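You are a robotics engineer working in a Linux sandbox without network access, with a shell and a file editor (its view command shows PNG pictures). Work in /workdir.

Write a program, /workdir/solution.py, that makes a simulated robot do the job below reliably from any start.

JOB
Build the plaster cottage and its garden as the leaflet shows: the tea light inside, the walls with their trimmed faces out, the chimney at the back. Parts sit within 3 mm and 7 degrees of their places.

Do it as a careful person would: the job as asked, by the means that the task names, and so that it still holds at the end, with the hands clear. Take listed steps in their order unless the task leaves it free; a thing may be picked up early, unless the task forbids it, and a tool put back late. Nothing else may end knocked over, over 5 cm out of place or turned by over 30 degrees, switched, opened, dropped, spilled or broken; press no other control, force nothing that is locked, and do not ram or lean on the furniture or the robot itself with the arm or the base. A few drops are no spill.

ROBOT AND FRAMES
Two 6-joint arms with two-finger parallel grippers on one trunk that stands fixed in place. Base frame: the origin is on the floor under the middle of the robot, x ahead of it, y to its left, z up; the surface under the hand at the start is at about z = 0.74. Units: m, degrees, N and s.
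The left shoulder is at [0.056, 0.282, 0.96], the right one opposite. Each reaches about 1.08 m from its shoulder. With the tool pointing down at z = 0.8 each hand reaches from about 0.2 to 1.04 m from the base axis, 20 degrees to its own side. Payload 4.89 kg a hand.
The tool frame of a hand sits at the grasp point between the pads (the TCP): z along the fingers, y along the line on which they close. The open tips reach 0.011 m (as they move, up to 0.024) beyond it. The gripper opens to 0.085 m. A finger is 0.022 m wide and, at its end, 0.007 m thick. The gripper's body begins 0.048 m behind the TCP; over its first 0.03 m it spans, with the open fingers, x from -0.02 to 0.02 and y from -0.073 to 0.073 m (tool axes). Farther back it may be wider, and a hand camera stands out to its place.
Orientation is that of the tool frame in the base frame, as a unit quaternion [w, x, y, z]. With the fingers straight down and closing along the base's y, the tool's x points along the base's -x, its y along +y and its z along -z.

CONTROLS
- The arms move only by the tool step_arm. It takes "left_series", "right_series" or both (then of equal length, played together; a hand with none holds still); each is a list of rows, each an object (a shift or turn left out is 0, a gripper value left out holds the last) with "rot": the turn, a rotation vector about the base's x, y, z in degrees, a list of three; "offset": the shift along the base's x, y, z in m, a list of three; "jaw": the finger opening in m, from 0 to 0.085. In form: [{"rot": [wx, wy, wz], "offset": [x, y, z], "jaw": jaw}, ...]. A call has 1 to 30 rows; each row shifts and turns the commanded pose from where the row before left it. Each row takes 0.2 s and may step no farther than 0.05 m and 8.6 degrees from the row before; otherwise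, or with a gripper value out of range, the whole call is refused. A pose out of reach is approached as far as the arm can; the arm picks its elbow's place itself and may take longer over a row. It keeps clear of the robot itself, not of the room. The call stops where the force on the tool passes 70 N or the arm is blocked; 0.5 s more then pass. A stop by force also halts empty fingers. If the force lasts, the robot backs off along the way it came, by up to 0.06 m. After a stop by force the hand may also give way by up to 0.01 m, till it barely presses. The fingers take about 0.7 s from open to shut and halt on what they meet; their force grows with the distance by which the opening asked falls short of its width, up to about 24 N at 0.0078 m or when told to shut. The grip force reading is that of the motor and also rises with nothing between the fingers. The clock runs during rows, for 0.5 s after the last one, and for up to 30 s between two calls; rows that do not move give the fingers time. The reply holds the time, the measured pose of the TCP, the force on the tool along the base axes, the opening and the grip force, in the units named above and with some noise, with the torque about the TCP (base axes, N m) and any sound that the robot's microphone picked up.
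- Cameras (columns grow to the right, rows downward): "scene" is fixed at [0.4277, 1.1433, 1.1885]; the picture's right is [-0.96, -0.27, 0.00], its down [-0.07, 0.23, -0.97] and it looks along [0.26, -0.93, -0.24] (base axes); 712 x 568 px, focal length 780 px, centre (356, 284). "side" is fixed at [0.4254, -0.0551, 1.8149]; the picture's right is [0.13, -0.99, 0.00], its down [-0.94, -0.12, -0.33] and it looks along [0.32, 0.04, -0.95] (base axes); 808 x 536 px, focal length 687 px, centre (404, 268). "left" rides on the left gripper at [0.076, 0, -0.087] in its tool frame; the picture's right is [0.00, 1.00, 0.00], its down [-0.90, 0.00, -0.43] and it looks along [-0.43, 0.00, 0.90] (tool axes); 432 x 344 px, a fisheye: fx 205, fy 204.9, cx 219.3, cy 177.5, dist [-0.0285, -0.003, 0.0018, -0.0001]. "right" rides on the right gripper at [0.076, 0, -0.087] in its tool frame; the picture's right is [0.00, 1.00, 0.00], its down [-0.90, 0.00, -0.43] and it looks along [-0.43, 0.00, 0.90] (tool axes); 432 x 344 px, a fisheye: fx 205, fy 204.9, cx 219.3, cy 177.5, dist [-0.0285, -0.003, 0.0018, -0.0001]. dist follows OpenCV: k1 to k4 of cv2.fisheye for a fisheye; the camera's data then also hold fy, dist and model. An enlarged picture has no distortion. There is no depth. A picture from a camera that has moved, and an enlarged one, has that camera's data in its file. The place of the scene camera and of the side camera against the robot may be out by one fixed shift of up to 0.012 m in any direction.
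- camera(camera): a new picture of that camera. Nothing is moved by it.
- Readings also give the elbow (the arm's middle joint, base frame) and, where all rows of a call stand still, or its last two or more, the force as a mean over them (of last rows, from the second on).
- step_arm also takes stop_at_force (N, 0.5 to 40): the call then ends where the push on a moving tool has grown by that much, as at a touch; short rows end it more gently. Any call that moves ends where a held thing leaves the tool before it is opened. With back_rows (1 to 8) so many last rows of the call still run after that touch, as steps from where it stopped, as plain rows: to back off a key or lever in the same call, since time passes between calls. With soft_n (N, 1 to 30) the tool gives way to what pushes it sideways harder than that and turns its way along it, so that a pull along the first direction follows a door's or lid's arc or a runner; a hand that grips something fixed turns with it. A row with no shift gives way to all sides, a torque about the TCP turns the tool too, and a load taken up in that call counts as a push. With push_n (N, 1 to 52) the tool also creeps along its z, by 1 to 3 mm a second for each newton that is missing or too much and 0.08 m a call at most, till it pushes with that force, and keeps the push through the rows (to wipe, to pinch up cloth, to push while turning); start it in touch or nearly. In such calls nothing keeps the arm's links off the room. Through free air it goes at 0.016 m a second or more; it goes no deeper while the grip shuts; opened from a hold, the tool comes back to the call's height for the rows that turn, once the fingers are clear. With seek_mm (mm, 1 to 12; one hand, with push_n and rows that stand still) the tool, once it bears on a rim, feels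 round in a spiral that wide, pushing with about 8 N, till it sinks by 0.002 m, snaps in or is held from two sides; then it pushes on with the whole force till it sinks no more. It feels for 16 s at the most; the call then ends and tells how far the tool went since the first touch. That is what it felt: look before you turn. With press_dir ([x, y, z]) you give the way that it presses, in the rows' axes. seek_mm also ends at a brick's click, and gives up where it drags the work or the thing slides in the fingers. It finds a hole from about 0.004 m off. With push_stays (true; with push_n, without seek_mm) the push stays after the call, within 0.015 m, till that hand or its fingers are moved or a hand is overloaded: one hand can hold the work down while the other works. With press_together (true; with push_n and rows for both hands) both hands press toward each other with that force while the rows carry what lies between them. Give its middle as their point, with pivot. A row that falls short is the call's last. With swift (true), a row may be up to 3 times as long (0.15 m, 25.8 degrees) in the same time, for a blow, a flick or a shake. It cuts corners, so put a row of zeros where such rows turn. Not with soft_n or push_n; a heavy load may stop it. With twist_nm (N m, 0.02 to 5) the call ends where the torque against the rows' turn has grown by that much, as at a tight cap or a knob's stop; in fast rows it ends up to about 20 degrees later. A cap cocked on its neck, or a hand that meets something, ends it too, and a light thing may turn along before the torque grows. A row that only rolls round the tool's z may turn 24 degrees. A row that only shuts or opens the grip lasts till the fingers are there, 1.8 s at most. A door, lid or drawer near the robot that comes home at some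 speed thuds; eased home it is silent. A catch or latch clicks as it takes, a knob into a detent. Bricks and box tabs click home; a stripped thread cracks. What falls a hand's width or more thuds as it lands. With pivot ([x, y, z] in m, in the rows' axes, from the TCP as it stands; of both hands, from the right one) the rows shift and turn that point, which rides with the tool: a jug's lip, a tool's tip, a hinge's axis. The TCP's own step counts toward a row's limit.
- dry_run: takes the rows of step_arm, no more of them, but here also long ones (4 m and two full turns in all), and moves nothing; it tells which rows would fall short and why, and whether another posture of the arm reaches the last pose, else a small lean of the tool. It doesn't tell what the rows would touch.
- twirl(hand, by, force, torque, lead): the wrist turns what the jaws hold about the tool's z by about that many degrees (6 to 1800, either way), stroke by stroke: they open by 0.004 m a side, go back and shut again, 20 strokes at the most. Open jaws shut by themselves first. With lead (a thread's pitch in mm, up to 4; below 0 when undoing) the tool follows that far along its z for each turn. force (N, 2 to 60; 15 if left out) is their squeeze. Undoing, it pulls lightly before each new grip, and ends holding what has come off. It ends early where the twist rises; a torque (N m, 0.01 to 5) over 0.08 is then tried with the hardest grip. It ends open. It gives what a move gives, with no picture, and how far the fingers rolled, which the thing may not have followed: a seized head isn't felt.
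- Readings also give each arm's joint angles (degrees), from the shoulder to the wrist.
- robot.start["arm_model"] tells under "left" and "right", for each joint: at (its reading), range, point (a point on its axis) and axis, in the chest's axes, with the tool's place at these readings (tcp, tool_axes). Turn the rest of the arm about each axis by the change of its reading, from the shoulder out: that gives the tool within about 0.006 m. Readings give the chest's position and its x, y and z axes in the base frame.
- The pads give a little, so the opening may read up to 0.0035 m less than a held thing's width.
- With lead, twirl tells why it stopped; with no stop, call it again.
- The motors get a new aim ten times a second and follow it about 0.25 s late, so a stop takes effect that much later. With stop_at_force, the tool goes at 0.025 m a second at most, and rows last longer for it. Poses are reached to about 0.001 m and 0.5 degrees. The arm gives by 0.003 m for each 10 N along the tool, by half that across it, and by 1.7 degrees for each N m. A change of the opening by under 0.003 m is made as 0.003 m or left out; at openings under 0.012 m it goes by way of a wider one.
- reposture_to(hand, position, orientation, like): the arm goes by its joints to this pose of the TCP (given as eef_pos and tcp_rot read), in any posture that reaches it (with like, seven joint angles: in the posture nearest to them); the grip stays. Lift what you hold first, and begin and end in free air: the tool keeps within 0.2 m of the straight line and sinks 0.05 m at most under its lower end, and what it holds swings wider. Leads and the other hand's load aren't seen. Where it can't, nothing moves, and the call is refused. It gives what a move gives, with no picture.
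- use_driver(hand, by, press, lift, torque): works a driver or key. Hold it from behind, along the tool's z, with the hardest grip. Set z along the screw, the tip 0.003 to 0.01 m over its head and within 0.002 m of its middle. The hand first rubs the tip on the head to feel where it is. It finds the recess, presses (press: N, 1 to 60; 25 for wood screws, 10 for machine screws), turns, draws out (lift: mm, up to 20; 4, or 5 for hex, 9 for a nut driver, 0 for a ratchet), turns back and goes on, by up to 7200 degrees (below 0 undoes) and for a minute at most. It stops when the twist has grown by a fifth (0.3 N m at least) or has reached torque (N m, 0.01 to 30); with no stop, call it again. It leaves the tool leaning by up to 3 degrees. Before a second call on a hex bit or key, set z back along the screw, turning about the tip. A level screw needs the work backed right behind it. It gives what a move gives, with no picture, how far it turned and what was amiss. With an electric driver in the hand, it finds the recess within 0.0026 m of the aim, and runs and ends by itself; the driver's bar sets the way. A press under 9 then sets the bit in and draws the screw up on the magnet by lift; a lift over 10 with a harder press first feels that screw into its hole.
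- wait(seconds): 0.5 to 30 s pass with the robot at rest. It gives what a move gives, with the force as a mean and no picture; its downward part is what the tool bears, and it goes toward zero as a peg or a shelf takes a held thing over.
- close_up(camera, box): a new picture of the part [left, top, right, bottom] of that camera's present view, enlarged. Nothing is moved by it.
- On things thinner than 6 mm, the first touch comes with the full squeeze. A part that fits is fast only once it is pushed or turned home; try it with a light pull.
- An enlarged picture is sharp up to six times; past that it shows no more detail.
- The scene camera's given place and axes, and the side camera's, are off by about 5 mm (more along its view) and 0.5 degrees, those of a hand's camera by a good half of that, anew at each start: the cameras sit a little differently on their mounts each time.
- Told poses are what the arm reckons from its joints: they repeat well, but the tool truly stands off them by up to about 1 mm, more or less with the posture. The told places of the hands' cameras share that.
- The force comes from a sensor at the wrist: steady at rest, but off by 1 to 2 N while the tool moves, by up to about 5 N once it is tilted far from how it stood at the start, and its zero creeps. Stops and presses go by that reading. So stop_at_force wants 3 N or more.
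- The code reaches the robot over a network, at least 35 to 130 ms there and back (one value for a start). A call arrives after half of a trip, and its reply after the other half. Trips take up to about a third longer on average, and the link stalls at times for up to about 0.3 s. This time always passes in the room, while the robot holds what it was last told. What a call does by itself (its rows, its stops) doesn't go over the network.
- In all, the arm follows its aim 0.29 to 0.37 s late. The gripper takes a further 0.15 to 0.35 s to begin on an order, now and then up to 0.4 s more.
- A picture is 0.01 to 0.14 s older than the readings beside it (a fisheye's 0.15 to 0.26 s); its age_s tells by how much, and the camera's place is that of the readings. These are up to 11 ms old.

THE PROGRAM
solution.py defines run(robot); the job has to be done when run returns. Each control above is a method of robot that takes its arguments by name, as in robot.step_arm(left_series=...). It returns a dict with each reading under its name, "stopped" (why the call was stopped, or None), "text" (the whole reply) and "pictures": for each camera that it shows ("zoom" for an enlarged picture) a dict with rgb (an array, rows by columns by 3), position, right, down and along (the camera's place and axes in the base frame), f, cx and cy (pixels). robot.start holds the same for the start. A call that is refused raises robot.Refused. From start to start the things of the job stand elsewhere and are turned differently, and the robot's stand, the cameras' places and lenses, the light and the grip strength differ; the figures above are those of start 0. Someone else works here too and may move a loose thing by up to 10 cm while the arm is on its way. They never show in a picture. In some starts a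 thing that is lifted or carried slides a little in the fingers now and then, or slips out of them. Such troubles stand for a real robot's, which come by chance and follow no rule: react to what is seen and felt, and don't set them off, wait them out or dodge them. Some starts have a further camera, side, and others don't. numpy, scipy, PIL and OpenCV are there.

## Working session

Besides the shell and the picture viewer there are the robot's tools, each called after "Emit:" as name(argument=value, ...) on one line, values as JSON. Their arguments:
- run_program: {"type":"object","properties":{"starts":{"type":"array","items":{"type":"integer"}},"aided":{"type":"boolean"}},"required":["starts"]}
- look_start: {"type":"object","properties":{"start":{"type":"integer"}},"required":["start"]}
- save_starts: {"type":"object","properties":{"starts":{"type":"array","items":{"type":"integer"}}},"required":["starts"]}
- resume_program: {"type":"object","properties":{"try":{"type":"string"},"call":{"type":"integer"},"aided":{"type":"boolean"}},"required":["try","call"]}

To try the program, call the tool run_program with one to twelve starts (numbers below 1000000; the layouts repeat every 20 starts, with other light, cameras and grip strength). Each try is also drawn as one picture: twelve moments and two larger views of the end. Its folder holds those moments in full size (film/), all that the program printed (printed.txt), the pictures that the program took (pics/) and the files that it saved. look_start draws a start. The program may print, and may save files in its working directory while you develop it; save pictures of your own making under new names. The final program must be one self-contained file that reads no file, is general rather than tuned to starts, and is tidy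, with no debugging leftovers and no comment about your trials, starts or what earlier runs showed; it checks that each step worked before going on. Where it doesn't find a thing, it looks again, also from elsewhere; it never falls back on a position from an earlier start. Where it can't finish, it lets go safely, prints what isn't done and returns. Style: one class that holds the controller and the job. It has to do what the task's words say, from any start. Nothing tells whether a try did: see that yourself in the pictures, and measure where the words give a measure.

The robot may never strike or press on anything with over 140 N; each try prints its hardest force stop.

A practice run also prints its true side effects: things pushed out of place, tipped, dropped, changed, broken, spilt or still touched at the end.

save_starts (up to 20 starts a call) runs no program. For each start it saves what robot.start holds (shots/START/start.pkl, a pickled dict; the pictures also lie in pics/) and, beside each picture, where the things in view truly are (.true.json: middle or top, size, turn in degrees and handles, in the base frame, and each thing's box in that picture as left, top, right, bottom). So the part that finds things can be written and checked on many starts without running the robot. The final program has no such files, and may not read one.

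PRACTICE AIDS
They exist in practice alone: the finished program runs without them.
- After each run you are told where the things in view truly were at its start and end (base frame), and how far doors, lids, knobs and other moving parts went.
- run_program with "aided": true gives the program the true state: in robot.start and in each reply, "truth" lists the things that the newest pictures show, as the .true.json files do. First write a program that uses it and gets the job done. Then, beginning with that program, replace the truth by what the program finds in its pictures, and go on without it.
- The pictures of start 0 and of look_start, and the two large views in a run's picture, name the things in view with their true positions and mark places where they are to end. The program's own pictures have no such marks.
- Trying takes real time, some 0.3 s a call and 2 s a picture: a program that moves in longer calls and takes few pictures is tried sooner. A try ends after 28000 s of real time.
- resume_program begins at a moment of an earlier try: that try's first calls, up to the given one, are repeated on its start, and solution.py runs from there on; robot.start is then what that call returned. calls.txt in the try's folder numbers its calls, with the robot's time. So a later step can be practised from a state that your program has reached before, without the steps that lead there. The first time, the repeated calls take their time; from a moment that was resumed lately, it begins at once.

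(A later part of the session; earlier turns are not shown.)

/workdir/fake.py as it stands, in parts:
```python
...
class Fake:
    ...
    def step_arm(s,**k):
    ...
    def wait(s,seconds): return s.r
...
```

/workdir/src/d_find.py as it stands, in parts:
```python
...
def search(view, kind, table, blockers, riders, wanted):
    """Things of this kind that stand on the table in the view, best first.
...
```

Emit:
resume_program(try="041_start150", call=128, aided=true)

```text
start 150: the program ran to its end; ended at 268 s after 28 calls; force stops 0; side effects: ct side1 is still touched; picture: runs/042_start150/film.png
truly, at the start (base frame, m): garden base middle [0.834, -0.211, 0.748], turned -90.0 degrees; door gable middle [0.9, 0.146, 0.797], turned -104.0 degrees; heart gable middle [0.873, 0.038, 0.797], turned -104.0 degrees; window wall middle [0.837, 0.162, 0.776], turned -104.0 degrees; picket fence middle [0.774, 0.178, 0.768], turned -104.0 degrees; window wall middle [0.81, 0.054, 0.776], turned -104.0 degrees; picket fence middle [0.747, 0.07, 0.768], turned -104.0 degrees; cottage roof middle [0.7, -0.41, 0.78], turned -2.0 degrees; chimney middle [0.844, -0.403, 0.754], turned -58.0 degrees; battery tea light middle [0.649, -0.261, 0.758], turned 170.0 degrees; garden tree middle [0.74, -0.544, 0.772], turned -69.0 degrees; garden tree middle [0.624, -0.535, 0.772], turned -122.0 degrees; toadstool middle [0.638, 0.058, 0.758], turned 94.0 degrees; pond frog middle [0.581, -0.271, 0.746], turned 95.0 degrees; gift bow cast middle [0.677, 0.371, 0.746], turned -75.0 degrees; panel rack middle [0.824, 0.108, 0.748], turned -104.0 degrees
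truly, at the end (base frame, m): garden base middle [0.834, -0.21, 0.748], turned -91.0 degrees; door gable middle [0.808, -0.21, 0.797], turned -91.0 degrees; heart gable middle [0.907, -0.211, 0.798], turned 88.0 degrees; window wall middle [0.837, 0.162, 0.776], turned -104.0 degrees; picket fence middle [0.774, 0.178, 0.768], turned -104.0 degrees; window wall middle [0.858, -0.175, 0.783], turned 179.0 degrees; picket fence middle [0.747, 0.07, 0.768], turned -104.0 degrees; cottage roof middle [0.7, -0.41, 0.78], turned -2.0 degrees; chimney middle [0.844, -0.403, 0.754], turned -58.0 degrees; battery tea light middle [0.861, -0.21, 0.766], turned 172.0 degrees; garden tree middle [0.74, -0.544, 0.772], turned -69.0 degrees; garden tree middle [0.624, -0.535, 0.772], turned -122.0 degrees; toadstool middle [0.638, 0.058, 0.758], turned 94.0 degrees; pond frog middle [0.581, -0.271, 0.746], turned 95.0 degrees; leaflet middle [1.092, -0.215, 0.873], turned -100.0 degrees; panel rack middle [0.824, 0.108, 0.748], turned -104.0 degrees
s [ 860.7 -174.9  889.1] F [0.8, 0.5, -1.0] M [-0.09, 0.09, -0.02] g9.9/4 door[-12.   1.  50.] t0 hear[69. -1. 49.] t0 wind[ 26.  35. 114.] t0 
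14 [ 860.7 -175.1  869.8] F [1.2, 0.1, -0.6] M [-0.03, 0.16, 0.01] g9.9/4 door[-12.   1.  50.] t0 hear[69. -1. 49.] t0 wind[26. 35. 95.] t0 
4 [ 860.6 -175.2  864. ] F [0.8, -0.7, -0.6] M [0.09, 0.1, 0.0] g9.9/4 door[-12.   1.  50.] t0 hear[69. -1. 49.] t0 wind[26. 35. 89.] t0 
4 [ 860.8 -174.7  859.1] F [1.7, -0.4, 0.5] M [0.12, 0.21, 0.0] g9.9/4 door[-13.   1.  50.] t1 hear[69. -1. 49.] t0 wind[26. 35. 84.] t4 
4 [ 860.1 -174.9  853. ] F [1.3, 0.2, 0.0] M [0.04, 0.18, -0.01] g9.9/4 door[-16.   0.  50.] t5 hear[69. -1. 49.] t0 wind[24. 35. 80.] t12 
4 [ 860.7 -175.3  847.3] F [2.0, 0.0, 0.5] M [0.16, 0.3, -0.04] g9.9/4 door[-17.   0.  50.] t6 hear[69. -1. 49.] t0 wind[24. 35. 75.] t20 
4 [ 860.8 -174.7  842. ] F [1.4, 0.2, 0.2] M [0.02, 0.18, 0.0] g9.9/4 door[-18.   0.  50.] t8 hear[69. -1. 49.] t0 wind[24. 35. 70.] t26 
4 [ 860.4 -175.   836. ] F [1.3, -0.7, -0.4] M [0.08, 0.16, 0.0] g9.9/4 door[-20.   0.  50.] t10 hear[69. -1. 49.] t0 wind[24. 35. 64.] t26 
4 [ 860.4 -175.   830.6] F [1.7, -0.6, -0.8] M [0.07, 0.22, 0.02] g9.9/4 door[-20.   0.  50.] t11 hear[69. -1. 50.] t1 wind[24. 35. 59.] t26 
4 [ 860.7 -175.   824.9] F [0.7, -0.2, -0.2] M [0.01, 0.07, 0.01] g9.9/4 door[-22.   0.  50.] t13 hear[70. -1. 50.] t2 wind[24. 35. 53.] t26 
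4 [ 860.5 -174.8  819.5] F [0.8, 0.2, -0.2] M [-0.04, 0.1, 0.02] g9.9/4 door[-23.   0.  49.] t14 hear[71. -1. 50.] t3 wind[24. 35. 48.] t26 
4 [ 860.2 -175.6  813.8] F [1.5, -0.3, -0.1] M [0.08, 0.02, -0.01] g9.9/4 door[-25.   0.  49.] t17 hear[71. -1. 50.] t3 wind[23. 35. 42.] t27 
4 [ 860.7 -175.6  808.6] F [1.6, 0.1, 0.5] M [-0.01, 0.06, 0.01] g9.9/4 door[-26.   0.  49.] t18 hear[72. -1. 50.] t5 wind[24. 35. 37.] t31 
4 [ 861.  -175.1  805.9] F [0.8, -0.6, 0.8] M [0.05, 0.02, 0.0] g9.9/4 door[-26.   0.  49.] t18 hear[73. -1. 50.] t6 wind[24. 35. 35.] t33 STOP
```

```bash
cd /workdir && cat > solution.py <<'E'
import numpy as np
def run(robot):
    g=lambda r:'%.1f/%.0f'%(r['right_gripper_width']*1000,r['right_grip_force'])
    def J(w,n=1): return robot.step_arm(right_series=[{'jaw':w/1000}]*n)
    print('start',g(robot.start),g(robot.wait(seconds=.5)),g(robot.wait(seconds=1)))
    print('same',g(J(7.4)),g(J(7.4,5)))
    for w in (7.4,7.0,6.5,6,8.2):
        print(w,[(J(19),g(J(w)))[1] for _ in range(14)])
E
```

```text
(no output)
```

Emit:
resume_program(try="041_start150", call=113)

```text
start 150: the program ran to its end; ended at 602 s after 144 calls; force stops 0; side effects: ct side1 is still touched; picture: runs/043_start150/film.png
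truly, at the start (base frame, m): garden base middle [0.834, -0.211, 0.748], turned -90.0 degrees; door gable middle [0.9, 0.146, 0.797], turned -104.0 degrees; heart gable middle [0.873, 0.038, 0.797], turned -104.0 degrees; window wall middle [0.837, 0.162, 0.776], turned -104.0 degrees; picket fence middle [0.774, 0.178, 0.768], turned -104.0 degrees; window wall middle [0.81, 0.054, 0.776], turned -104.0 degrees; picket fence middle [0.747, 0.07, 0.768], turned -104.0 degrees; cottage roof middle [0.7, -0.41, 0.78], turned -2.0 degrees; chimney middle [0.844, -0.403, 0.754], turned -58.0 degrees; battery tea light middle [0.649, -0.261, 0.758], turned 170.0 degrees; garden tree middle [0.74, -0.544, 0.772], turned -69.0 degrees; garden tree middle [0.624, -0.535, 0.772], turned -122.0 degrees; toadstool middle [0.638, 0.058, 0.758], turned 94.0 degrees; pond frog middle [0.581, -0.271, 0.746], turned 95.0 degrees; gift bow cast middle [0.677, 0.371, 0.746], turned -75.0 degrees; panel rack middle [0.824, 0.108, 0.748], turned -104.0 degrees
truly, at the end (base frame, m): garden base middle [0.834, -0.21, 0.748], turned -91.0 degrees; door gable middle [0.822, -0.209, 0.798], turned -91.0 degrees; heart gable middle [0.903, -0.211, 0.797], turned 89.0 degrees; window wall middle [0.837, 0.162, 0.776], turned -104.0 degrees; picket fence middle [0.774, 0.178, 0.768], turned -104.0 degrees; window wall middle [0.811, 0.053, 0.776], turned -104.0 degrees; picket fence middle [0.747, 0.07, 0.768], turned -104.0 degrees; cottage roof middle [0.7, -0.41, 0.78], turned -2.0 degrees; chimney middle [0.844, -0.403, 0.754], turned -58.0 degrees; battery tea light middle [0.861, -0.21, 0.766], turned 172.0 degrees; garden tree middle [0.74, -0.544, 0.772], turned -69.0 degrees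; garden tree middle [0.624, -0.535, 0.772], turned -122.0 degrees; toadstool middle [0.638, 0.058, 0.758], turned 94.0 degrees; pond frog middle [0.581, -0.271, 0.746], turned 95.0 degrees; panel rack middle [0.824, 0.108, 0.748], turned -104.0 degrees; gift heart cast middle [0.761, 0.373, 0.746], turned -50.0 degrees
start 9.9/4 9.9/4 9.9/4
same 9.9/4 9.9/4
7.4 ['9.9/4', '9.9/4', '9.9/4', '9.9/5', '9.9/4', '9.9/4', '9.9/4', '9.9/4', '9.9/4', '9.9/4', '9.9/4', '9.9/4', '9.9/4', '9.9/4']
7.0 ['9.9/4', '9.9/5', '9.9/4', '9.9/4', '9.9/4', '9.9/4', '9.9/5', '9.9/4', '9.9/4', '9.9/4', '9.9/4', '9.9/4', '9.9/4', '9.9/4']
6.5 ['9.9/8', '9.9/4', '9.9/8', '9.9/4', '9.9/8', '9.9/4', '9.9/8', '9.9/5', '9.9/8', '9.9/5', '9.9/7', '9.9/5', '9.9/8', '9.9/5']
6 ['9.9/8', '9.9/8', '9.9/9', '9.9/9', '9.9/8', '9.9/9', '9.9/9', '9.9/8', '9.9/8', '9.9/8', '9.9/8', '9.9/8', '9.9/9', '9.9/8']
8.2 ['9.9/5', '9.9/4', '9.9/4', '9.9/5', '9.9/4', '9.9/4', '9.9/4', '9.9/4', '9.9/4', '9.9/4', '9.9/4', '9.9/5', '9.9/4', '9.9/4']
```

```bash
cd /workdir && cat > solution.py <<'E'
import numpy as np
from scipy.spatial.transform import Rotation
def run(robot):
    g=lambda r:'%.1f/%.0f'%(r['right_gripper_width']*1000,r['right_grip_force'])
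    def J(w,n=1,o=(0,0,0)): return robot.step_arm(right_series=[{'jaw':w/1000,'offset':(np.array(o)/1000).tolist()}]*n)
    w,x,y,z=robot.start['right_tcp_rot']; R=Rotation.from_quat([x,y,z,w]).as_matrix(); print(robot.start['right_eef_pos'],R.round(2).tolist())
    h=np.cross(R[:,1],[0,0,1.])
    for name,o in [('z-6',(0,0,-6)),('z-3',(0,0,-3)),('z+3',(0,0,3)),('z+6',(0,0,6)),('z+12',(0,0,12)),('x+4',h*4),('x-4',-h*4),('x16',h*16),('x-16',-h*16),('y1.5',R[:,1]*1.5),('y-1.5',-R[:,1]*1.5),('0',(0,0,0))]:
        J(19); J(19,1,o); J(19,2); print(name,[(J(19),g(J(7.4)))[1] for _ in range(2)],end=' | '); J(19); J(19,1,-np.array(o)); J(19,2)
    for w in (5.5,5,4.5,4,3.5,3,2.5,2):
        print(w,[(J(19),g(J(w)))[1] for _ in range(3)],end=' | ')
E
```

```text
(no output)
```

Emit:
resume_program(try="041_start150", call=113)

```text
start 150: the program ran to its end; ended at 531 s after 168 calls; force stops 0; side effects: ct side1 is still touched; picture: runs/044_start150/film.png
truly, at the start (base frame, m): garden base middle [0.834, -0.211, 0.748], turned -90.0 degrees; door gable middle [0.9, 0.146, 0.797], turned -104.0 degrees; heart gable middle [0.873, 0.038, 0.797], turned -104.0 degrees; window wall middle [0.837, 0.162, 0.776], turned -104.0 degrees; picket fence middle [0.774, 0.178, 0.768], turned -104.0 degrees; window wall middle [0.81, 0.054, 0.776], turned -104.0 degrees; picket fence middle [0.747, 0.07, 0.768], turned -104.0 degrees; cottage roof middle [0.7, -0.41, 0.78], turned -2.0 degrees; chimney middle [0.844, -0.403, 0.754], turned -58.0 degrees; battery tea light middle [0.649, -0.261, 0.758], turned 170.0 degrees; garden tree middle [0.74, -0.544, 0.772], turned -69.0 degrees; garden tree middle [0.624, -0.535, 0.772], turned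 -122.0 degrees; toadstool middle [0.638, 0.058, 0.758], turned 94.0 degrees; pond frog middle [0.581, -0.271, 0.746], turned 95.0 degrees; gift bow cast middle [0.677, 0.371, 0.746], turned -75.0 degrees; panel rack middle [0.824, 0.108, 0.748], turned -104.0 degrees
truly, at the end (base frame, m): garden base middle [0.834, -0.21, 0.748], turned -91.0 degrees; door gable middle [0.822, -0.209, 0.798], turned -91.0 degrees; heart gable middle [0.903, -0.211, 0.797], turned 89.0 degrees; window wall middle [0.838, 0.162, 0.776], turned -104.0 degrees; picket fence middle [0.775, 0.178, 0.768], turned -104.0 degrees; window wall middle [0.811, 0.053, 0.777], turned -104.0 degrees; picket fence middle [0.748, 0.069, 0.768], turned -104.0 degrees; cottage roof middle [0.7, -0.41, 0.78], turned -2.0 degrees; chimney middle [0.844, -0.403, 0.754], turned -58.0 degrees; battery tea light middle [0.861, -0.21, 0.766], turned 172.0 degrees; garden tree middle [0.74, -0.544, 0.772], turned -69.0 degrees; garden tree middle [0.624, -0.535, 0.772], turned -122.0 degrees; toadstool middle [0.638, 0.058, 0.758], turned 94.0 degrees; pond frog middle [0.581, -0.271, 0.746], turned 95.0 degrees; panel rack middle [0.825, 0.108, 0.748], turned -104.0 degrees; gift heart cast middle [0.761, 0.373, 0.746], turned -50.0 degrees
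[0.8105, 0.0545, 0.8034] [[-0.25, -0.97, -0.0], [-0.97, 0.25, 0.0], [-0.0, 0.0, -1.0]]
z-6 ['9.9/4', '9.9/4'] | z-3 ['9.9/4', '9.9/4'] | z+3 ['9.9/4', '9.9/4'] | z+6 ['9.9/4', '9.9/4'] | z+12 ['9.9/4', '9.9/4'] | x+4 ['9.9/4', '9.9/4'] | x-4 ['9.9/4', '9.9/4'] | x16 ['9.9/4', '9.9/5'] | x-16 ['9.9/4', '9.9/4'] | y1.5 ['9.9/5', '9.9/4'] | y-1.5 ['9.9/4', '9.9/4'] | 0 ['9.9/4', '9.9/4'] | 5.5 ['9.9/8', '9.9/9', '9.9/8'] | 5 ['9.9/9', '9.9/8', '9.9/8'] | 4.5 ['9.9/8', '9.9/9', '9.9/8'] | 4 ['9.9/13', '9.9/12', '9.9/13'] | 3.5 ['9.9/13', '9.9/12', '9.9/12'] | 3 ['9.9/12', '9.9/13', '9.9/12'] | 2.5 ['9.9/13', '9.9/12', '9.9/12'] | 2 ['9.9/17', '9.9/16', '9.9/16'] |
```

```bash
cd /workdir && grep "gripped" runs/0[23]*/log.txt runs/040*/log.txt | python3 -c "
import sys,re,collections
D=collections.defaultdict(list); low=collections.defaultdict(list)
for l in sys.stdin:
    m=re.search(r'runs/(\d+)_start(\d+).*?c\d+ (\w) +gripped (.*?) (\[|None).*gap ([\d.]+) ([\d.]+)',l)
    if not m: continue
    D[m[1],m[3],m[4]=='light'].append(float(m[7]))
    if m[4]!='light' and float(m[7])<15: low[m[1],m[2]].append(m[3]+m[4][:4]+m[7])
for k,v in sorted(D.items()):
    if not k[2]: print(k[:2],len(v),min(v),max(v),end=' | ')
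print()
for k,v in low.items(): print(k,v)
"; grep -h gripped runs/040_start50/log.txt | cut -c1-100; diff <(sed -n '/def squeeze/,/def take/p' src_bak5/j_job.py) /dev/null
```

```text
('020', 'l') 17 16.9 26.3 | ('020', 'r') 47 15.5 35.4 | ('027', 'l') 17 17.3 26.5 | ('027', 'r') 78 14.5 29.5 | ('029', 'l') 21 2.3 21.8 | ('029', 'r') 73 1.0 28.3 | ('030', 'l') 10 2.4 20.5 | ('030', 'r') 32 2.0 22.9 | ('031', 'l') 29 2.1 21.5 | ('031', 'r') 84 14.5 22.6 | ('032', 'l') 25 16.8 25.5 | ('032', 'r') 112 15.4 35.2 | ('040', 'l') 31 16.9 31.2 | ('040', 'r') 124 16.4 33.1 | 
('027', '101') ['rchim14.9', 'rtree14.5']
('029', '113') ['lhear2.3', 'lwall2.4', 'lwall8.1', 'rfenc1.0', 'rfenc7.0']
('030', '120') ['lhear2.4', 'rdoor3.0', 'rdoor5.6', 'rdoor2.0']
('030', '122') ['rdoor14.7']
('031', '120') ['lwall2.1', 'lfenc7.3']
('031', '124') ['lhear14.9', 'rfrog14.5']
('031', '127') ['rtoad14.8']
75s c48 r   gripped light [0.1 0.5 0.3] gap 34.8 13.4
105s c68 r   gripped heart gable [0.7 0.9 0.8] gap 10.0 22.3
145s c87 l   gripped door gable [-1.8  0.7  0.8] gap 10.0 21.5
183s c109 r   gripped wall [0.5 1.2 0.7] gap 10.0 22.3
231s c132 l   gripped wall [ 1.  -0.3  0.8] gap 10.0 23.0
268s c150 r   gripped wall [0.4 1.2 0.9] gap 10.0 22.5
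338s c189 r   gripped roof [ 1.   0.1 -0. ] gap 22.0 19.3
367s c208 r   gripped chimney [ 1.8  1.2 -0.3] gap 24.8 17.1
418s c234 r   gripped tree [-1.5  0.8 -0.1] gap 32.5 17.4
453s c256 r   gripped tree [-1.1  0.5  0. ] gap 32.5 18.5
483s c275 r   gripped frog [-1.9 -1.  -0.2] gap 28.0 17.7
523s c296 r   gripped toadstool [-0.9  0.3 -0.1] gap 31.5 17.0
557s c317 r   gripped fence [0.9 1.1 0.3] gap 8.0 29.9
596s c340 r   gripped fence [-0.   0.9  0.4] gap 8.0 28.6
1,10d0
<     def squeeze(self, width):
<         """Touches a part before pressing it, since fingers that arrive at speed come close to cracking the plaster."""
<         for _ in range(3):
<             self.set_fingers(width - GRAZE)
<             self.set_fingers(width - SQUEEZE)
<             if self.readings[self.hand.name + "_grip_force"] < FIRM:
<                 break
<             width = self.gap()
< 
<     def take(self, part, grip):
```

```bash
cd /workdir && for d in 029_start113 030_start120 031_start120; do echo $d; grep -hE "gripped|INJECT " runs/$d/log.txt | sed -E 's/\[[^]]*\]//; s/gripped//; s/  +/ /g' | cut -c1-50 | tr '\n' '|'; echo; done; grep -n "def squeeze" -A10 runs/030_start120/solution.py; grep -n "^SQUEEZE\|^GRAZE\|GRAZE.*=" runs/030_start120/solution.py runs/031_start120/solution.py runs/029_start113/solution.py
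```

```text
029_start113
84s c64 l light gap 35.6 6.3|119s c85 l heart gable gap 9.9 2.3|156s c107 l door gable gap 9.9 19.8|197s c130 l wall gap 9.9 2.4|242s c153 l wall gap 9.9 8.1|289s c175 r roof gap 22.1 19.6|320s c195 r chimney gap 24.8 20.6|355s c221 r tree gap 32.0 19.0|390s c244 r tree gap 32.0 18.8|425s c266 r frog gap 28.1 19.0|456s c287 r toadstool gap 32.0 18.3|495s c307 r fence gap 7.9 1.0|530s c326 r fence gap 7.9 7.0|
030_start120
106s c69 r light gap 35.2 7.0|108s c70 r INJECT ('tea light', 0.0)|267s c152 r light gap 35.2 8.2|313s c177 l heart gable gap 10.0 2.4|350s c198 l door gable gap 10.0 19.9|423s c230 r door gable gap 10.0 3.0|482s c259 r door gable gap 10.0 5.6|541s c289 r door gable gap 10.0 19.7|602s c320 r door gable gap 10.0 19.2|668s c353 r door gable gap 10.0 2.0|749s c393 r door gable gap 10.0 19.7|
031_start120
92s c61 r light gap 35.2 7.2|93s c62 r INJECT ('tea light', 0.0)|124s c82 r light gap 35.6 8.5|160s c102 l heart gable gap 10.0 19.4|202s c123 r heart gable gap 10.0 19.4|245s c144 l door gable gap 10.0 20.4|280s c163 l wall gap 10.0 19.6|284s c165 l INJECT ('left wall', 0.15)|319s c184 l wall gap 10.0 19.9|435s c229 l wall gap 10.0 2.1|493s c260 r roof gap 22.0 19.8|526s c281 r chimney gap 24.8 19.5|559s c302 r tree gap 32.0 19.4|561s c304 r INJECT ('left tree', 0.15)|592s c324 r tree gap 32.0 18.4|626s c345 r tree gap 32.0 18.7|661s c366 r frog gap 28.0 19.6|706s c390 r toadstool gap 32.0 17.7|709s c392 r INJECT ('toadstool', 0.15)|744s c412 r toadstool gap 32.0 17.8|772s c429 r toadstool gap 32.0 17.6|819s c452 l fence gap 8.0 7.3|854s c474 l fence gap 8.0 21.0|
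1600:    def squeeze(self, width):
1601-        """Touches a part before pressing it, since fingers that arrive at speed come close to cracking the plaster."""
1602-        for _ in range(3):
1603-            self.set_fingers(width - GRAZE)
1604-            self.set_fingers(width - SQUEEZE)
1605-            if self.readings[self.hand.name + "_grip_force"] < FIRM:
1606-                break
1607-            width = self.gap()
1608-
1609-    def take(self, part, grip):
1610-        """Grips a part and lifts it clear."""
--
1901:    def squeeze(s,w):
1902-        s.fs=[]; super().squeeze(w); s.L('  squeeze',*s.fs)
1903-    def rise(s):
1904-        if s.load and not hasattr(s.load,'e'):
1905-            s.load.e=s.true_of()[0]; s.L('  gripped',s.load.part.kind,s.load.e,'gap %.1f'%(s.gap()*1000),s.readings[s.hand.name+'_grip_force'])
1906-        super().rise()
1907-    def drop(s,how):
1908-        s.L('INJECT',how); o=s.hand.opening; s.load.e=None
1909-        row={'jaw':min(.085,s.load.grip.width+.006)}
1910-        s.robot.step_arm(**{s.hand.name+'_series':[row]}); s.robot.wait(seconds=.5)
1911-        s.readings=s.robot.step_arm(**{s.hand.name+'_series':[{'jaw':o}]})
runs/030_start120/solution.py:1134:GRAZE, SQUEEZE, FIRM = 0.6 * MM, 4 * MM, 22.0
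runs/031_start120/solution.py:1137:GRAZE, SQUEEZE, FIRM = 0.6 * MM, 4 * MM, 22.0
runs/029_start113/solution.py:1129:GRAZE, SQUEEZE, FIRM, APPROACH = 0.6 * MM, 4 * MM, 22.0, 12 * MM
```

```bash
cd /workdir && python3 - <<'E'
import numpy as np
for d in ('043_start150','044_start150','039_start132'):
    t=[float(l.split()[1]) for l in open(f'runs/{d}/calls.txt')]; k=112 if '150' in d else len(t)-60
    print(d,len(t),np.diff(t)[k:k+44].round(1).tolist(),'...',np.diff(t)[-16:].round(1).tolist())
E
head -3 runs/043_start150/calls.txt; tail -3 runs/043_start150/calls.txt; grep -h squeeze runs/030_start120/log.txt runs/031_start120/log.txt | cut -c1-120
```

```text
043_start150 257 [1.1, 1.5, 0.9, 1.7, 1.1, 5.7, 1.3, 5.7, 1.3, 5.7, 1.1, 5.7, 1.3, 5.7, 1.1, 1.3, 1.5, 5.7, 1.3, 1.3, 1.1, 1.3, 1.3, 1.3, 1.1, 5.7, 1.3, 5.7, 1.2, 5.7, 1.1, 5.7, 1.5, 1.1, 1.3, 5.7, 1.1, 5.7, 1.3, 5.7, 1.5, 5.7, 1.3, 5.7] ... [1.3, 5.7, 1.3, 1.3, 1.3, 1.3, 1.7, 5.7, 1.1, 1.3, 1.5, 5.7, 1.3, 5.7, 1.3, 5.7]
044_start150 281 [1.1, 0.9, 1.1, 0.9, 5.7, 1.3, 5.7, 1.3, 0.9, 1.1, 0.9, 0.9, 1.2, 0.8, 5.8, 1.1, 5.6, 1.2, 0.8, 1.2, 0.9, 0.9, 1.1, 0.9, 5.7, 1.1, 5.7, 1.5, 0.9, 1.1, 0.9, 0.9, 1.1, 0.9, 5.7, 1.3, 5.7, 1.3, 0.9, 1.1, 0.9, 0.9, 1.1, 0.9] ... [1.3, 1.3, 1.3, 1.5, 1.3, 1.5, 1.3, 1.3, 1.3, 1.3, 1.3, 1.3, 1.3, 1.3, 1.3, 1.5]
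039_start132 399 [1.5, 1.2, 1.3, 1.1, 1.3, 1.3, 1.2, 1.3, 1.3, 1.3, 1.3, 1.2, 1.3, 1.3, 1.3, 1.3, 1.3, 1.2, 1.3, 1.1, 1.3, 1.3, 1.3, 1.3, 1.2, 1.3, 1.3, 1.3, 1.3, 1.3, 1.6, 1.3, 1.3, 1.1, 1.5, 1.4, 1.3, 1.2, 1.5, 1.3, 1.5, 1.2, 1.5, 1.1] ... [1.1, 1.3, 1.3, 1.2, 1.3, 1.1, 1.4, 1.5, 1.1, 1.3, 1.7, 1.2, 1.3, 1.5, 1.3, 1.5]
1 2.8 s step_arm
2 5.7 s step_arm
3 5.8 s camera
255 594.6 s step_arm
256 595.9 s step_arm
257 601.6 s step_arm
106s c69 r   squeeze 34.9>35.2/0 31.5>35.2/7
267s c152 r   squeeze 34.9>35.6/0 31.5>35.2/8
313s c177 l   squeeze 9.4>10.0/2 6.0>10.0/2
350s c198 l   squeeze 9.4>10.0/1 6.0>10.0/20
423s c230 r   squeeze 9.4>10.0/2 6.0>10.0/3
482s c259 r   squeeze 9.4>10.0/1 6.0>10.0/6
541s c289 r   squeeze 9.4>10.0/1 6.0>10.0/20
602s c320 r   squeeze 9.4>10.0/2 6.0>10.0/19
668s c353 r   squeeze 9.4>10.0/2 6.0>10.0/2
749s c393 r   squeeze 9.4>10.0/1 6.0>10.0/20
92s c61 r   squeeze 34.9>35.2/0 31.5>35.2/7
124s c82 r   squeeze 34.9>35.6/1 31.5>35.6/8
160s c102 l   squeeze 9.4>10.0/1 6.0>10.0/19
202s c123 r   squeeze 9.4>10.0/1 6.0>10.0/19
245s c144 l   squeeze 9.4>10.0/2 6.0>10.0/20
280s c163 l   squeeze 9.4>10.0/2 6.0>10.0/20
319s c184 l   squeeze 9.4>10.0/2 6.0>10.0/20
435s c229 l   squeeze 9.4>10.0/3 6.0>10.0/2
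493s c260 r   squeeze 21.4>22.0/1 18.0>22.0/20
526s c281 r   squeeze 24.2>24.8/1 20.8>24.8/20
559s c302 r   squeeze 31.4>32.0/1 28.0>32.0/19
592s c324 r   squeeze 31.4>32.0/0 28.0>32.0/18
626s c345 r   squeeze 31.4>32.4/2 28.0>32.0/19
661s c366 r   squeeze 27.4>28.0/2 24.0>28.0/20
706s c390 r   squeeze 31.4>32.0/1 28.0>32.0/18
744s c412 r   squeeze 31.4>32.0/0 28.0>32.0/18
772s c429 r   squeeze 31.4>32.0/0 28.0>32.0/18
819s c452 l   squeeze 7.4>8.0/0 4.0>8.0/7
854s c474 l   squeeze 7.4>8.0/0 4.0>8.0/21
```

```bash
cd /workdir && cat > solution.py <<'E'
import numpy as np
def run(robot):
    h=min(('right','left'),key=lambda h:robot.start[h+'_gripper_width']); W=round(robot.start[h+'_gripper_width']*1000)
    g=lambda r:'%.0f'%r[h+'_grip_force']+('*' if r.get('heard') else '')
    def J(w): return robot.step_arm(**{h+'_series':[{'jaw':w/1000}]})
    print(h,W,g(robot.start))
    for w in (3,2.4,2,1.5):
        print(w,' '.join((J(W+9),g(J(W-2.6))+'>'+g(J(w))+'>'+g(robot.wait(seconds=1)))[1] for _ in range(8)))
E
grep -h "gripped fence" runs/040_start56/log.txt | cut -c1-40; grep -h "gripped wall" runs/040_start56/log.txt | cut -c1-40
```

```text
598s c344 r   gripped fence [1.6 0.2 0.2
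630s c366 r   gripped fence [1.5 0.6 0.3
205s c131 l   gripped wall [ 0.1 -0.5  0
252s c153 r   gripped wall [ 0.  -0.1  0
```

Emit:
resume_program(try="041_start150", call=113)

```text
start 150: the program ran to its end; ended at 510 s after 128 calls; force stops 0; side effects: ct side1 is still touched; picture: runs/045_start150/film.png
truly, at the start (base frame, m): garden base middle [0.834, -0.211, 0.748], turned -90.0 degrees; door gable middle [0.9, 0.146, 0.797], turned -104.0 degrees; heart gable middle [0.873, 0.038, 0.797], turned -104.0 degrees; window wall middle [0.837, 0.162, 0.776], turned -104.0 degrees; picket fence middle [0.774, 0.178, 0.768], turned -104.0 degrees; window wall middle [0.81, 0.054, 0.776], turned -104.0 degrees; picket fence middle [0.747, 0.07, 0.768], turned -104.0 degrees; cottage roof middle [0.7, -0.41, 0.78], turned -2.0 degrees; chimney middle [0.844, -0.403, 0.754], turned -58.0 degrees; battery tea light middle [0.649, -0.261, 0.758], turned 170.0 degrees; garden tree middle [0.74, -0.544, 0.772], turned -69.0 degrees; garden tree middle [0.624, -0.535, 0.772], turned -122.0 degrees; toadstool middle [0.638, 0.058, 0.758], turned 94.0 degrees; pond frog middle [0.581, -0.271, 0.746], turned 95.0 degrees; gift bow cast middle [0.677, 0.371, 0.746], turned -75.0 degrees; panel rack middle [0.824, 0.108, 0.748], turned -104.0 degrees
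truly, at the end (base frame, m): garden base middle [0.834, -0.21, 0.748], turned -91.0 degrees; door gable middle [0.822, -0.209, 0.798], turned -91.0 degrees; heart gable middle [0.903, -0.211, 0.797], turned 89.0 degrees; window wall middle [0.837, 0.162, 0.776], turned -104.0 degrees; picket fence middle [0.774, 0.178, 0.768], turned -104.0 degrees; window wall middle [0.811, 0.054, 0.777], turned -104.0 degrees; picket fence middle [0.747, 0.07, 0.768], turned -104.0 degrees; cottage roof middle [0.7, -0.41, 0.78], turned -2.0 degrees; chimney middle [0.844, -0.403, 0.754], turned -58.0 degrees; battery tea light middle [0.861, -0.21, 0.766], turned 172.0 degrees; garden tree middle [0.74, -0.544, 0.772], turned -69.0 degrees; garden tree middle [0.624, -0.535, 0.772], turned -122.0 degrees; toadstool middle [0.638, 0.058, 0.758], turned 94.0 degrees; pond frog middle [0.581, -0.271, 0.746], turned 95.0 degrees; panel rack middle [0.824, 0.108, 0.748], turned -104.0 degrees; gift heart cast middle [0.761, 0.373, 0.746], turned -50.0 degrees
right 10 4
3 4>20>19 5>20>20 5>20>20 5>20>20 6>20>20 6>20>19 5>19>19 6>19>20
2.4 5>19>20 6>19>19 5>19>20 6>19>19 6>20>20 5>20>19 6>20>19 6>19>19
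2 6>19>19 6>20>19 5>20>19 5>19>20 5>20>20 6>19>20 6>20>20 6>19>20
1.5 6>19>20 6>20>19 6>19>20 5>20>20 6>20>20 6>20>19 5>19>20 6>20>19
```

Emit:
resume_program(try="029_start113", call=307)

```text
start 113: the program ran to its end; ended at 905 s after 128 calls; force stops 0; side effects: ct fence1 is still touched; picture: runs/046_start113/film.png
truly, at the start (base frame, m): garden base middle [0.788, -0.072, 0.748], turned 118.0 degrees; door gable middle [0.733, 0.312, 0.797], turned -72.0 degrees; heart gable middle [0.768, 0.206, 0.797], turned -72.0 degrees; window wall middle [0.672, 0.292, 0.776], turned -72.0 degrees; picket fence middle [0.61, 0.272, 0.768], turned -72.0 degrees; window wall middle [0.707, 0.185, 0.776], turned -72.0 degrees; picket fence middle [0.645, 0.165, 0.768], turned -72.0 degrees; cottage roof middle [0.952, -0.312, 0.78], turned -160.0 degrees; chimney middle [0.778, -0.362, 0.754], turned -14.0 degrees; battery tea light middle [0.609, 0.011, 0.758], turned -51.0 degrees; garden tree middle [0.611, -0.272, 0.772], turned 170.0 degrees; garden tree middle [0.632, -0.349, 0.772], turned -79.0 degrees; toadstool middle [0.586, -0.17, 0.758], turned 50.0 degrees; pond frog middle [0.78, -0.256, 0.746], turned 63.0 degrees; panel rack middle [0.689, 0.239, 0.748], turned -72.0 degrees; gift bow cast middle [0.677, 0.521, 0.746], turned -75.0 degrees
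truly, at the end (base frame, m): garden base middle [0.788, -0.072, 0.748], turned 118.0 degrees; door gable middle [0.799, -0.066, 0.798], turned 118.0 degrees; heart gable middle [0.728, -0.103, 0.797], turned -63.0 degrees; window wall middle [0.747, -0.053, 0.776], turned -152.0 degrees; picket fence middle [0.61, 0.272, 0.768], turned -72.0 degrees; window wall middle [0.78, -0.116, 0.776], turned 28.0 degrees; picket fence middle [0.645, 0.165, 0.768], turned -72.0 degrees; cottage roof middle [0.764, -0.084, 0.835], turned 117.0 degrees; chimney middle [0.734, -0.099, 0.878], turned 28.0 degrees; battery tea light middle [0.763, -0.084, 0.765], turned -54.0 degrees; garden tree middle [0.782, -0.172, 0.78], turned -87.0 degrees; garden tree middle [0.702, -0.019, 0.78], turned -142.0 degrees; toadstool middle [0.845, -0.133, 0.766], turned 152.0 degrees; pond frog middle [0.77, 0.006, 0.758], turned 115.0 degrees; panel rack middle [0.689, 0.239, 0.748], turned -72.0 degrees; gift bow cast middle [0.677, 0.521, 0.746], turned -75.0 degrees
right 8 2
3 4>4>4 4>4>4 5>5>4 5>5>5 4>5>4 4>5>5 4>4>4 4>4>4
2.4 5>5>4 5>5>4 5>5>4 5>5>5 4>5>4 5>5>5 4>5>5 5>5>5
2 5>4>5 5>4>4 5>5>5 5>5>4 5>5>4 5>4>4 4>5>5 5>5>5
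1.5 5>5>4 5>5>4 4>5>5 4>4>5 4>5>5 4>5>4 5>4>5 4>4>5
```

Emit:
resume_program(try="030_start120", call=177)

```text
start 120: the program ran to its end; ended at 606 s after 128 calls; force stops 0; side effects: ct front is still touched; picture: runs/047_start120/film.png
truly, at the start (base frame, m): garden base middle [0.825, -0.091, 0.748], turned -87.0 degrees; door gable middle [0.822, 0.287, 0.797], turned -61.0 degrees; heart gable middle [0.875, 0.188, 0.797], turned -61.0 degrees; window wall middle [0.765, 0.256, 0.776], turned -61.0 degrees; picket fence middle [0.708, 0.224, 0.768], turned -61.0 degrees; window wall middle [0.818, 0.157, 0.776], turned -61.0 degrees; picket fence middle [0.761, 0.126, 0.768], turned -61.0 degrees; cottage roof middle [0.745, -0.31, 0.78], turned -84.0 degrees; chimney middle [0.971, -0.479, 0.754], turned 64.0 degrees; battery tea light middle [0.667, 0.021, 0.758], turned -141.0 degrees; garden tree middle [0.65, -0.17, 0.772], turned 34.0 degrees; garden tree middle [0.671, -0.455, 0.772], turned -132.0 degrees; toadstool middle [0.626, -0.246, 0.758], turned -36.0 degrees; pond frog middle [0.652, -0.059, 0.746], turned 97.0 degrees; panel rack middle [0.792, 0.206, 0.748], turned -61.0 degrees; gift bow cast middle [0.727, 0.471, 0.746], turned -75.0 degrees
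truly, at the end (base frame, m): garden base middle [0.825, -0.091, 0.748], turned -87.0 degrees; door gable middle [0.821, 0.286, 0.797], turned -61.0 degrees; heart gable middle [0.875, 0.188, 0.797], turned -61.0 degrees; window wall middle [0.765, 0.256, 0.776], turned -61.0 degrees; picket fence middle [0.708, 0.225, 0.768], turned -61.0 degrees; window wall middle [0.818, 0.157, 0.776], turned -61.0 degrees; picket fence middle [0.761, 0.126, 0.768], turned -61.0 degrees; cottage roof middle [0.745, -0.31, 0.78], turned -84.0 degrees; chimney middle [0.971, -0.479, 0.754], turned 64.0 degrees; battery tea light middle [0.852, -0.09, 0.766], turned -157.0 degrees; garden tree middle [0.65, -0.17, 0.772], turned 34.0 degrees; garden tree middle [0.671, -0.455, 0.772], turned -132.0 degrees; toadstool middle [0.626, -0.246, 0.758], turned -36.0 degrees; pond frog middle [0.652, -0.059, 0.746], turned 97.0 degrees; panel rack middle [0.792, 0.206, 0.748], turned -61.0 degrees; gift heart cast middle [0.811, 0.473, 0.746], turned -50.0 degrees
left 10 2
3 4>21>21 6>20>20 6>20>20 5>20>20 5>20>21 6>20>20 6>20>20 5>20>21
2.4 6>21>21 5>20>21 5>21>21 5>21>21 5>21>20 6>20>21 5>20>20 5>20>21
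2 6>20>21 6>21>20 6>20>20 6>20>20 6>20>20 6>21>20 6>20>20 6>20>21
1.5 5>20>21 6>21>21 5>20>20 5>20>21 6>21>20 6>21>21 5>20>20 6>21>20
```

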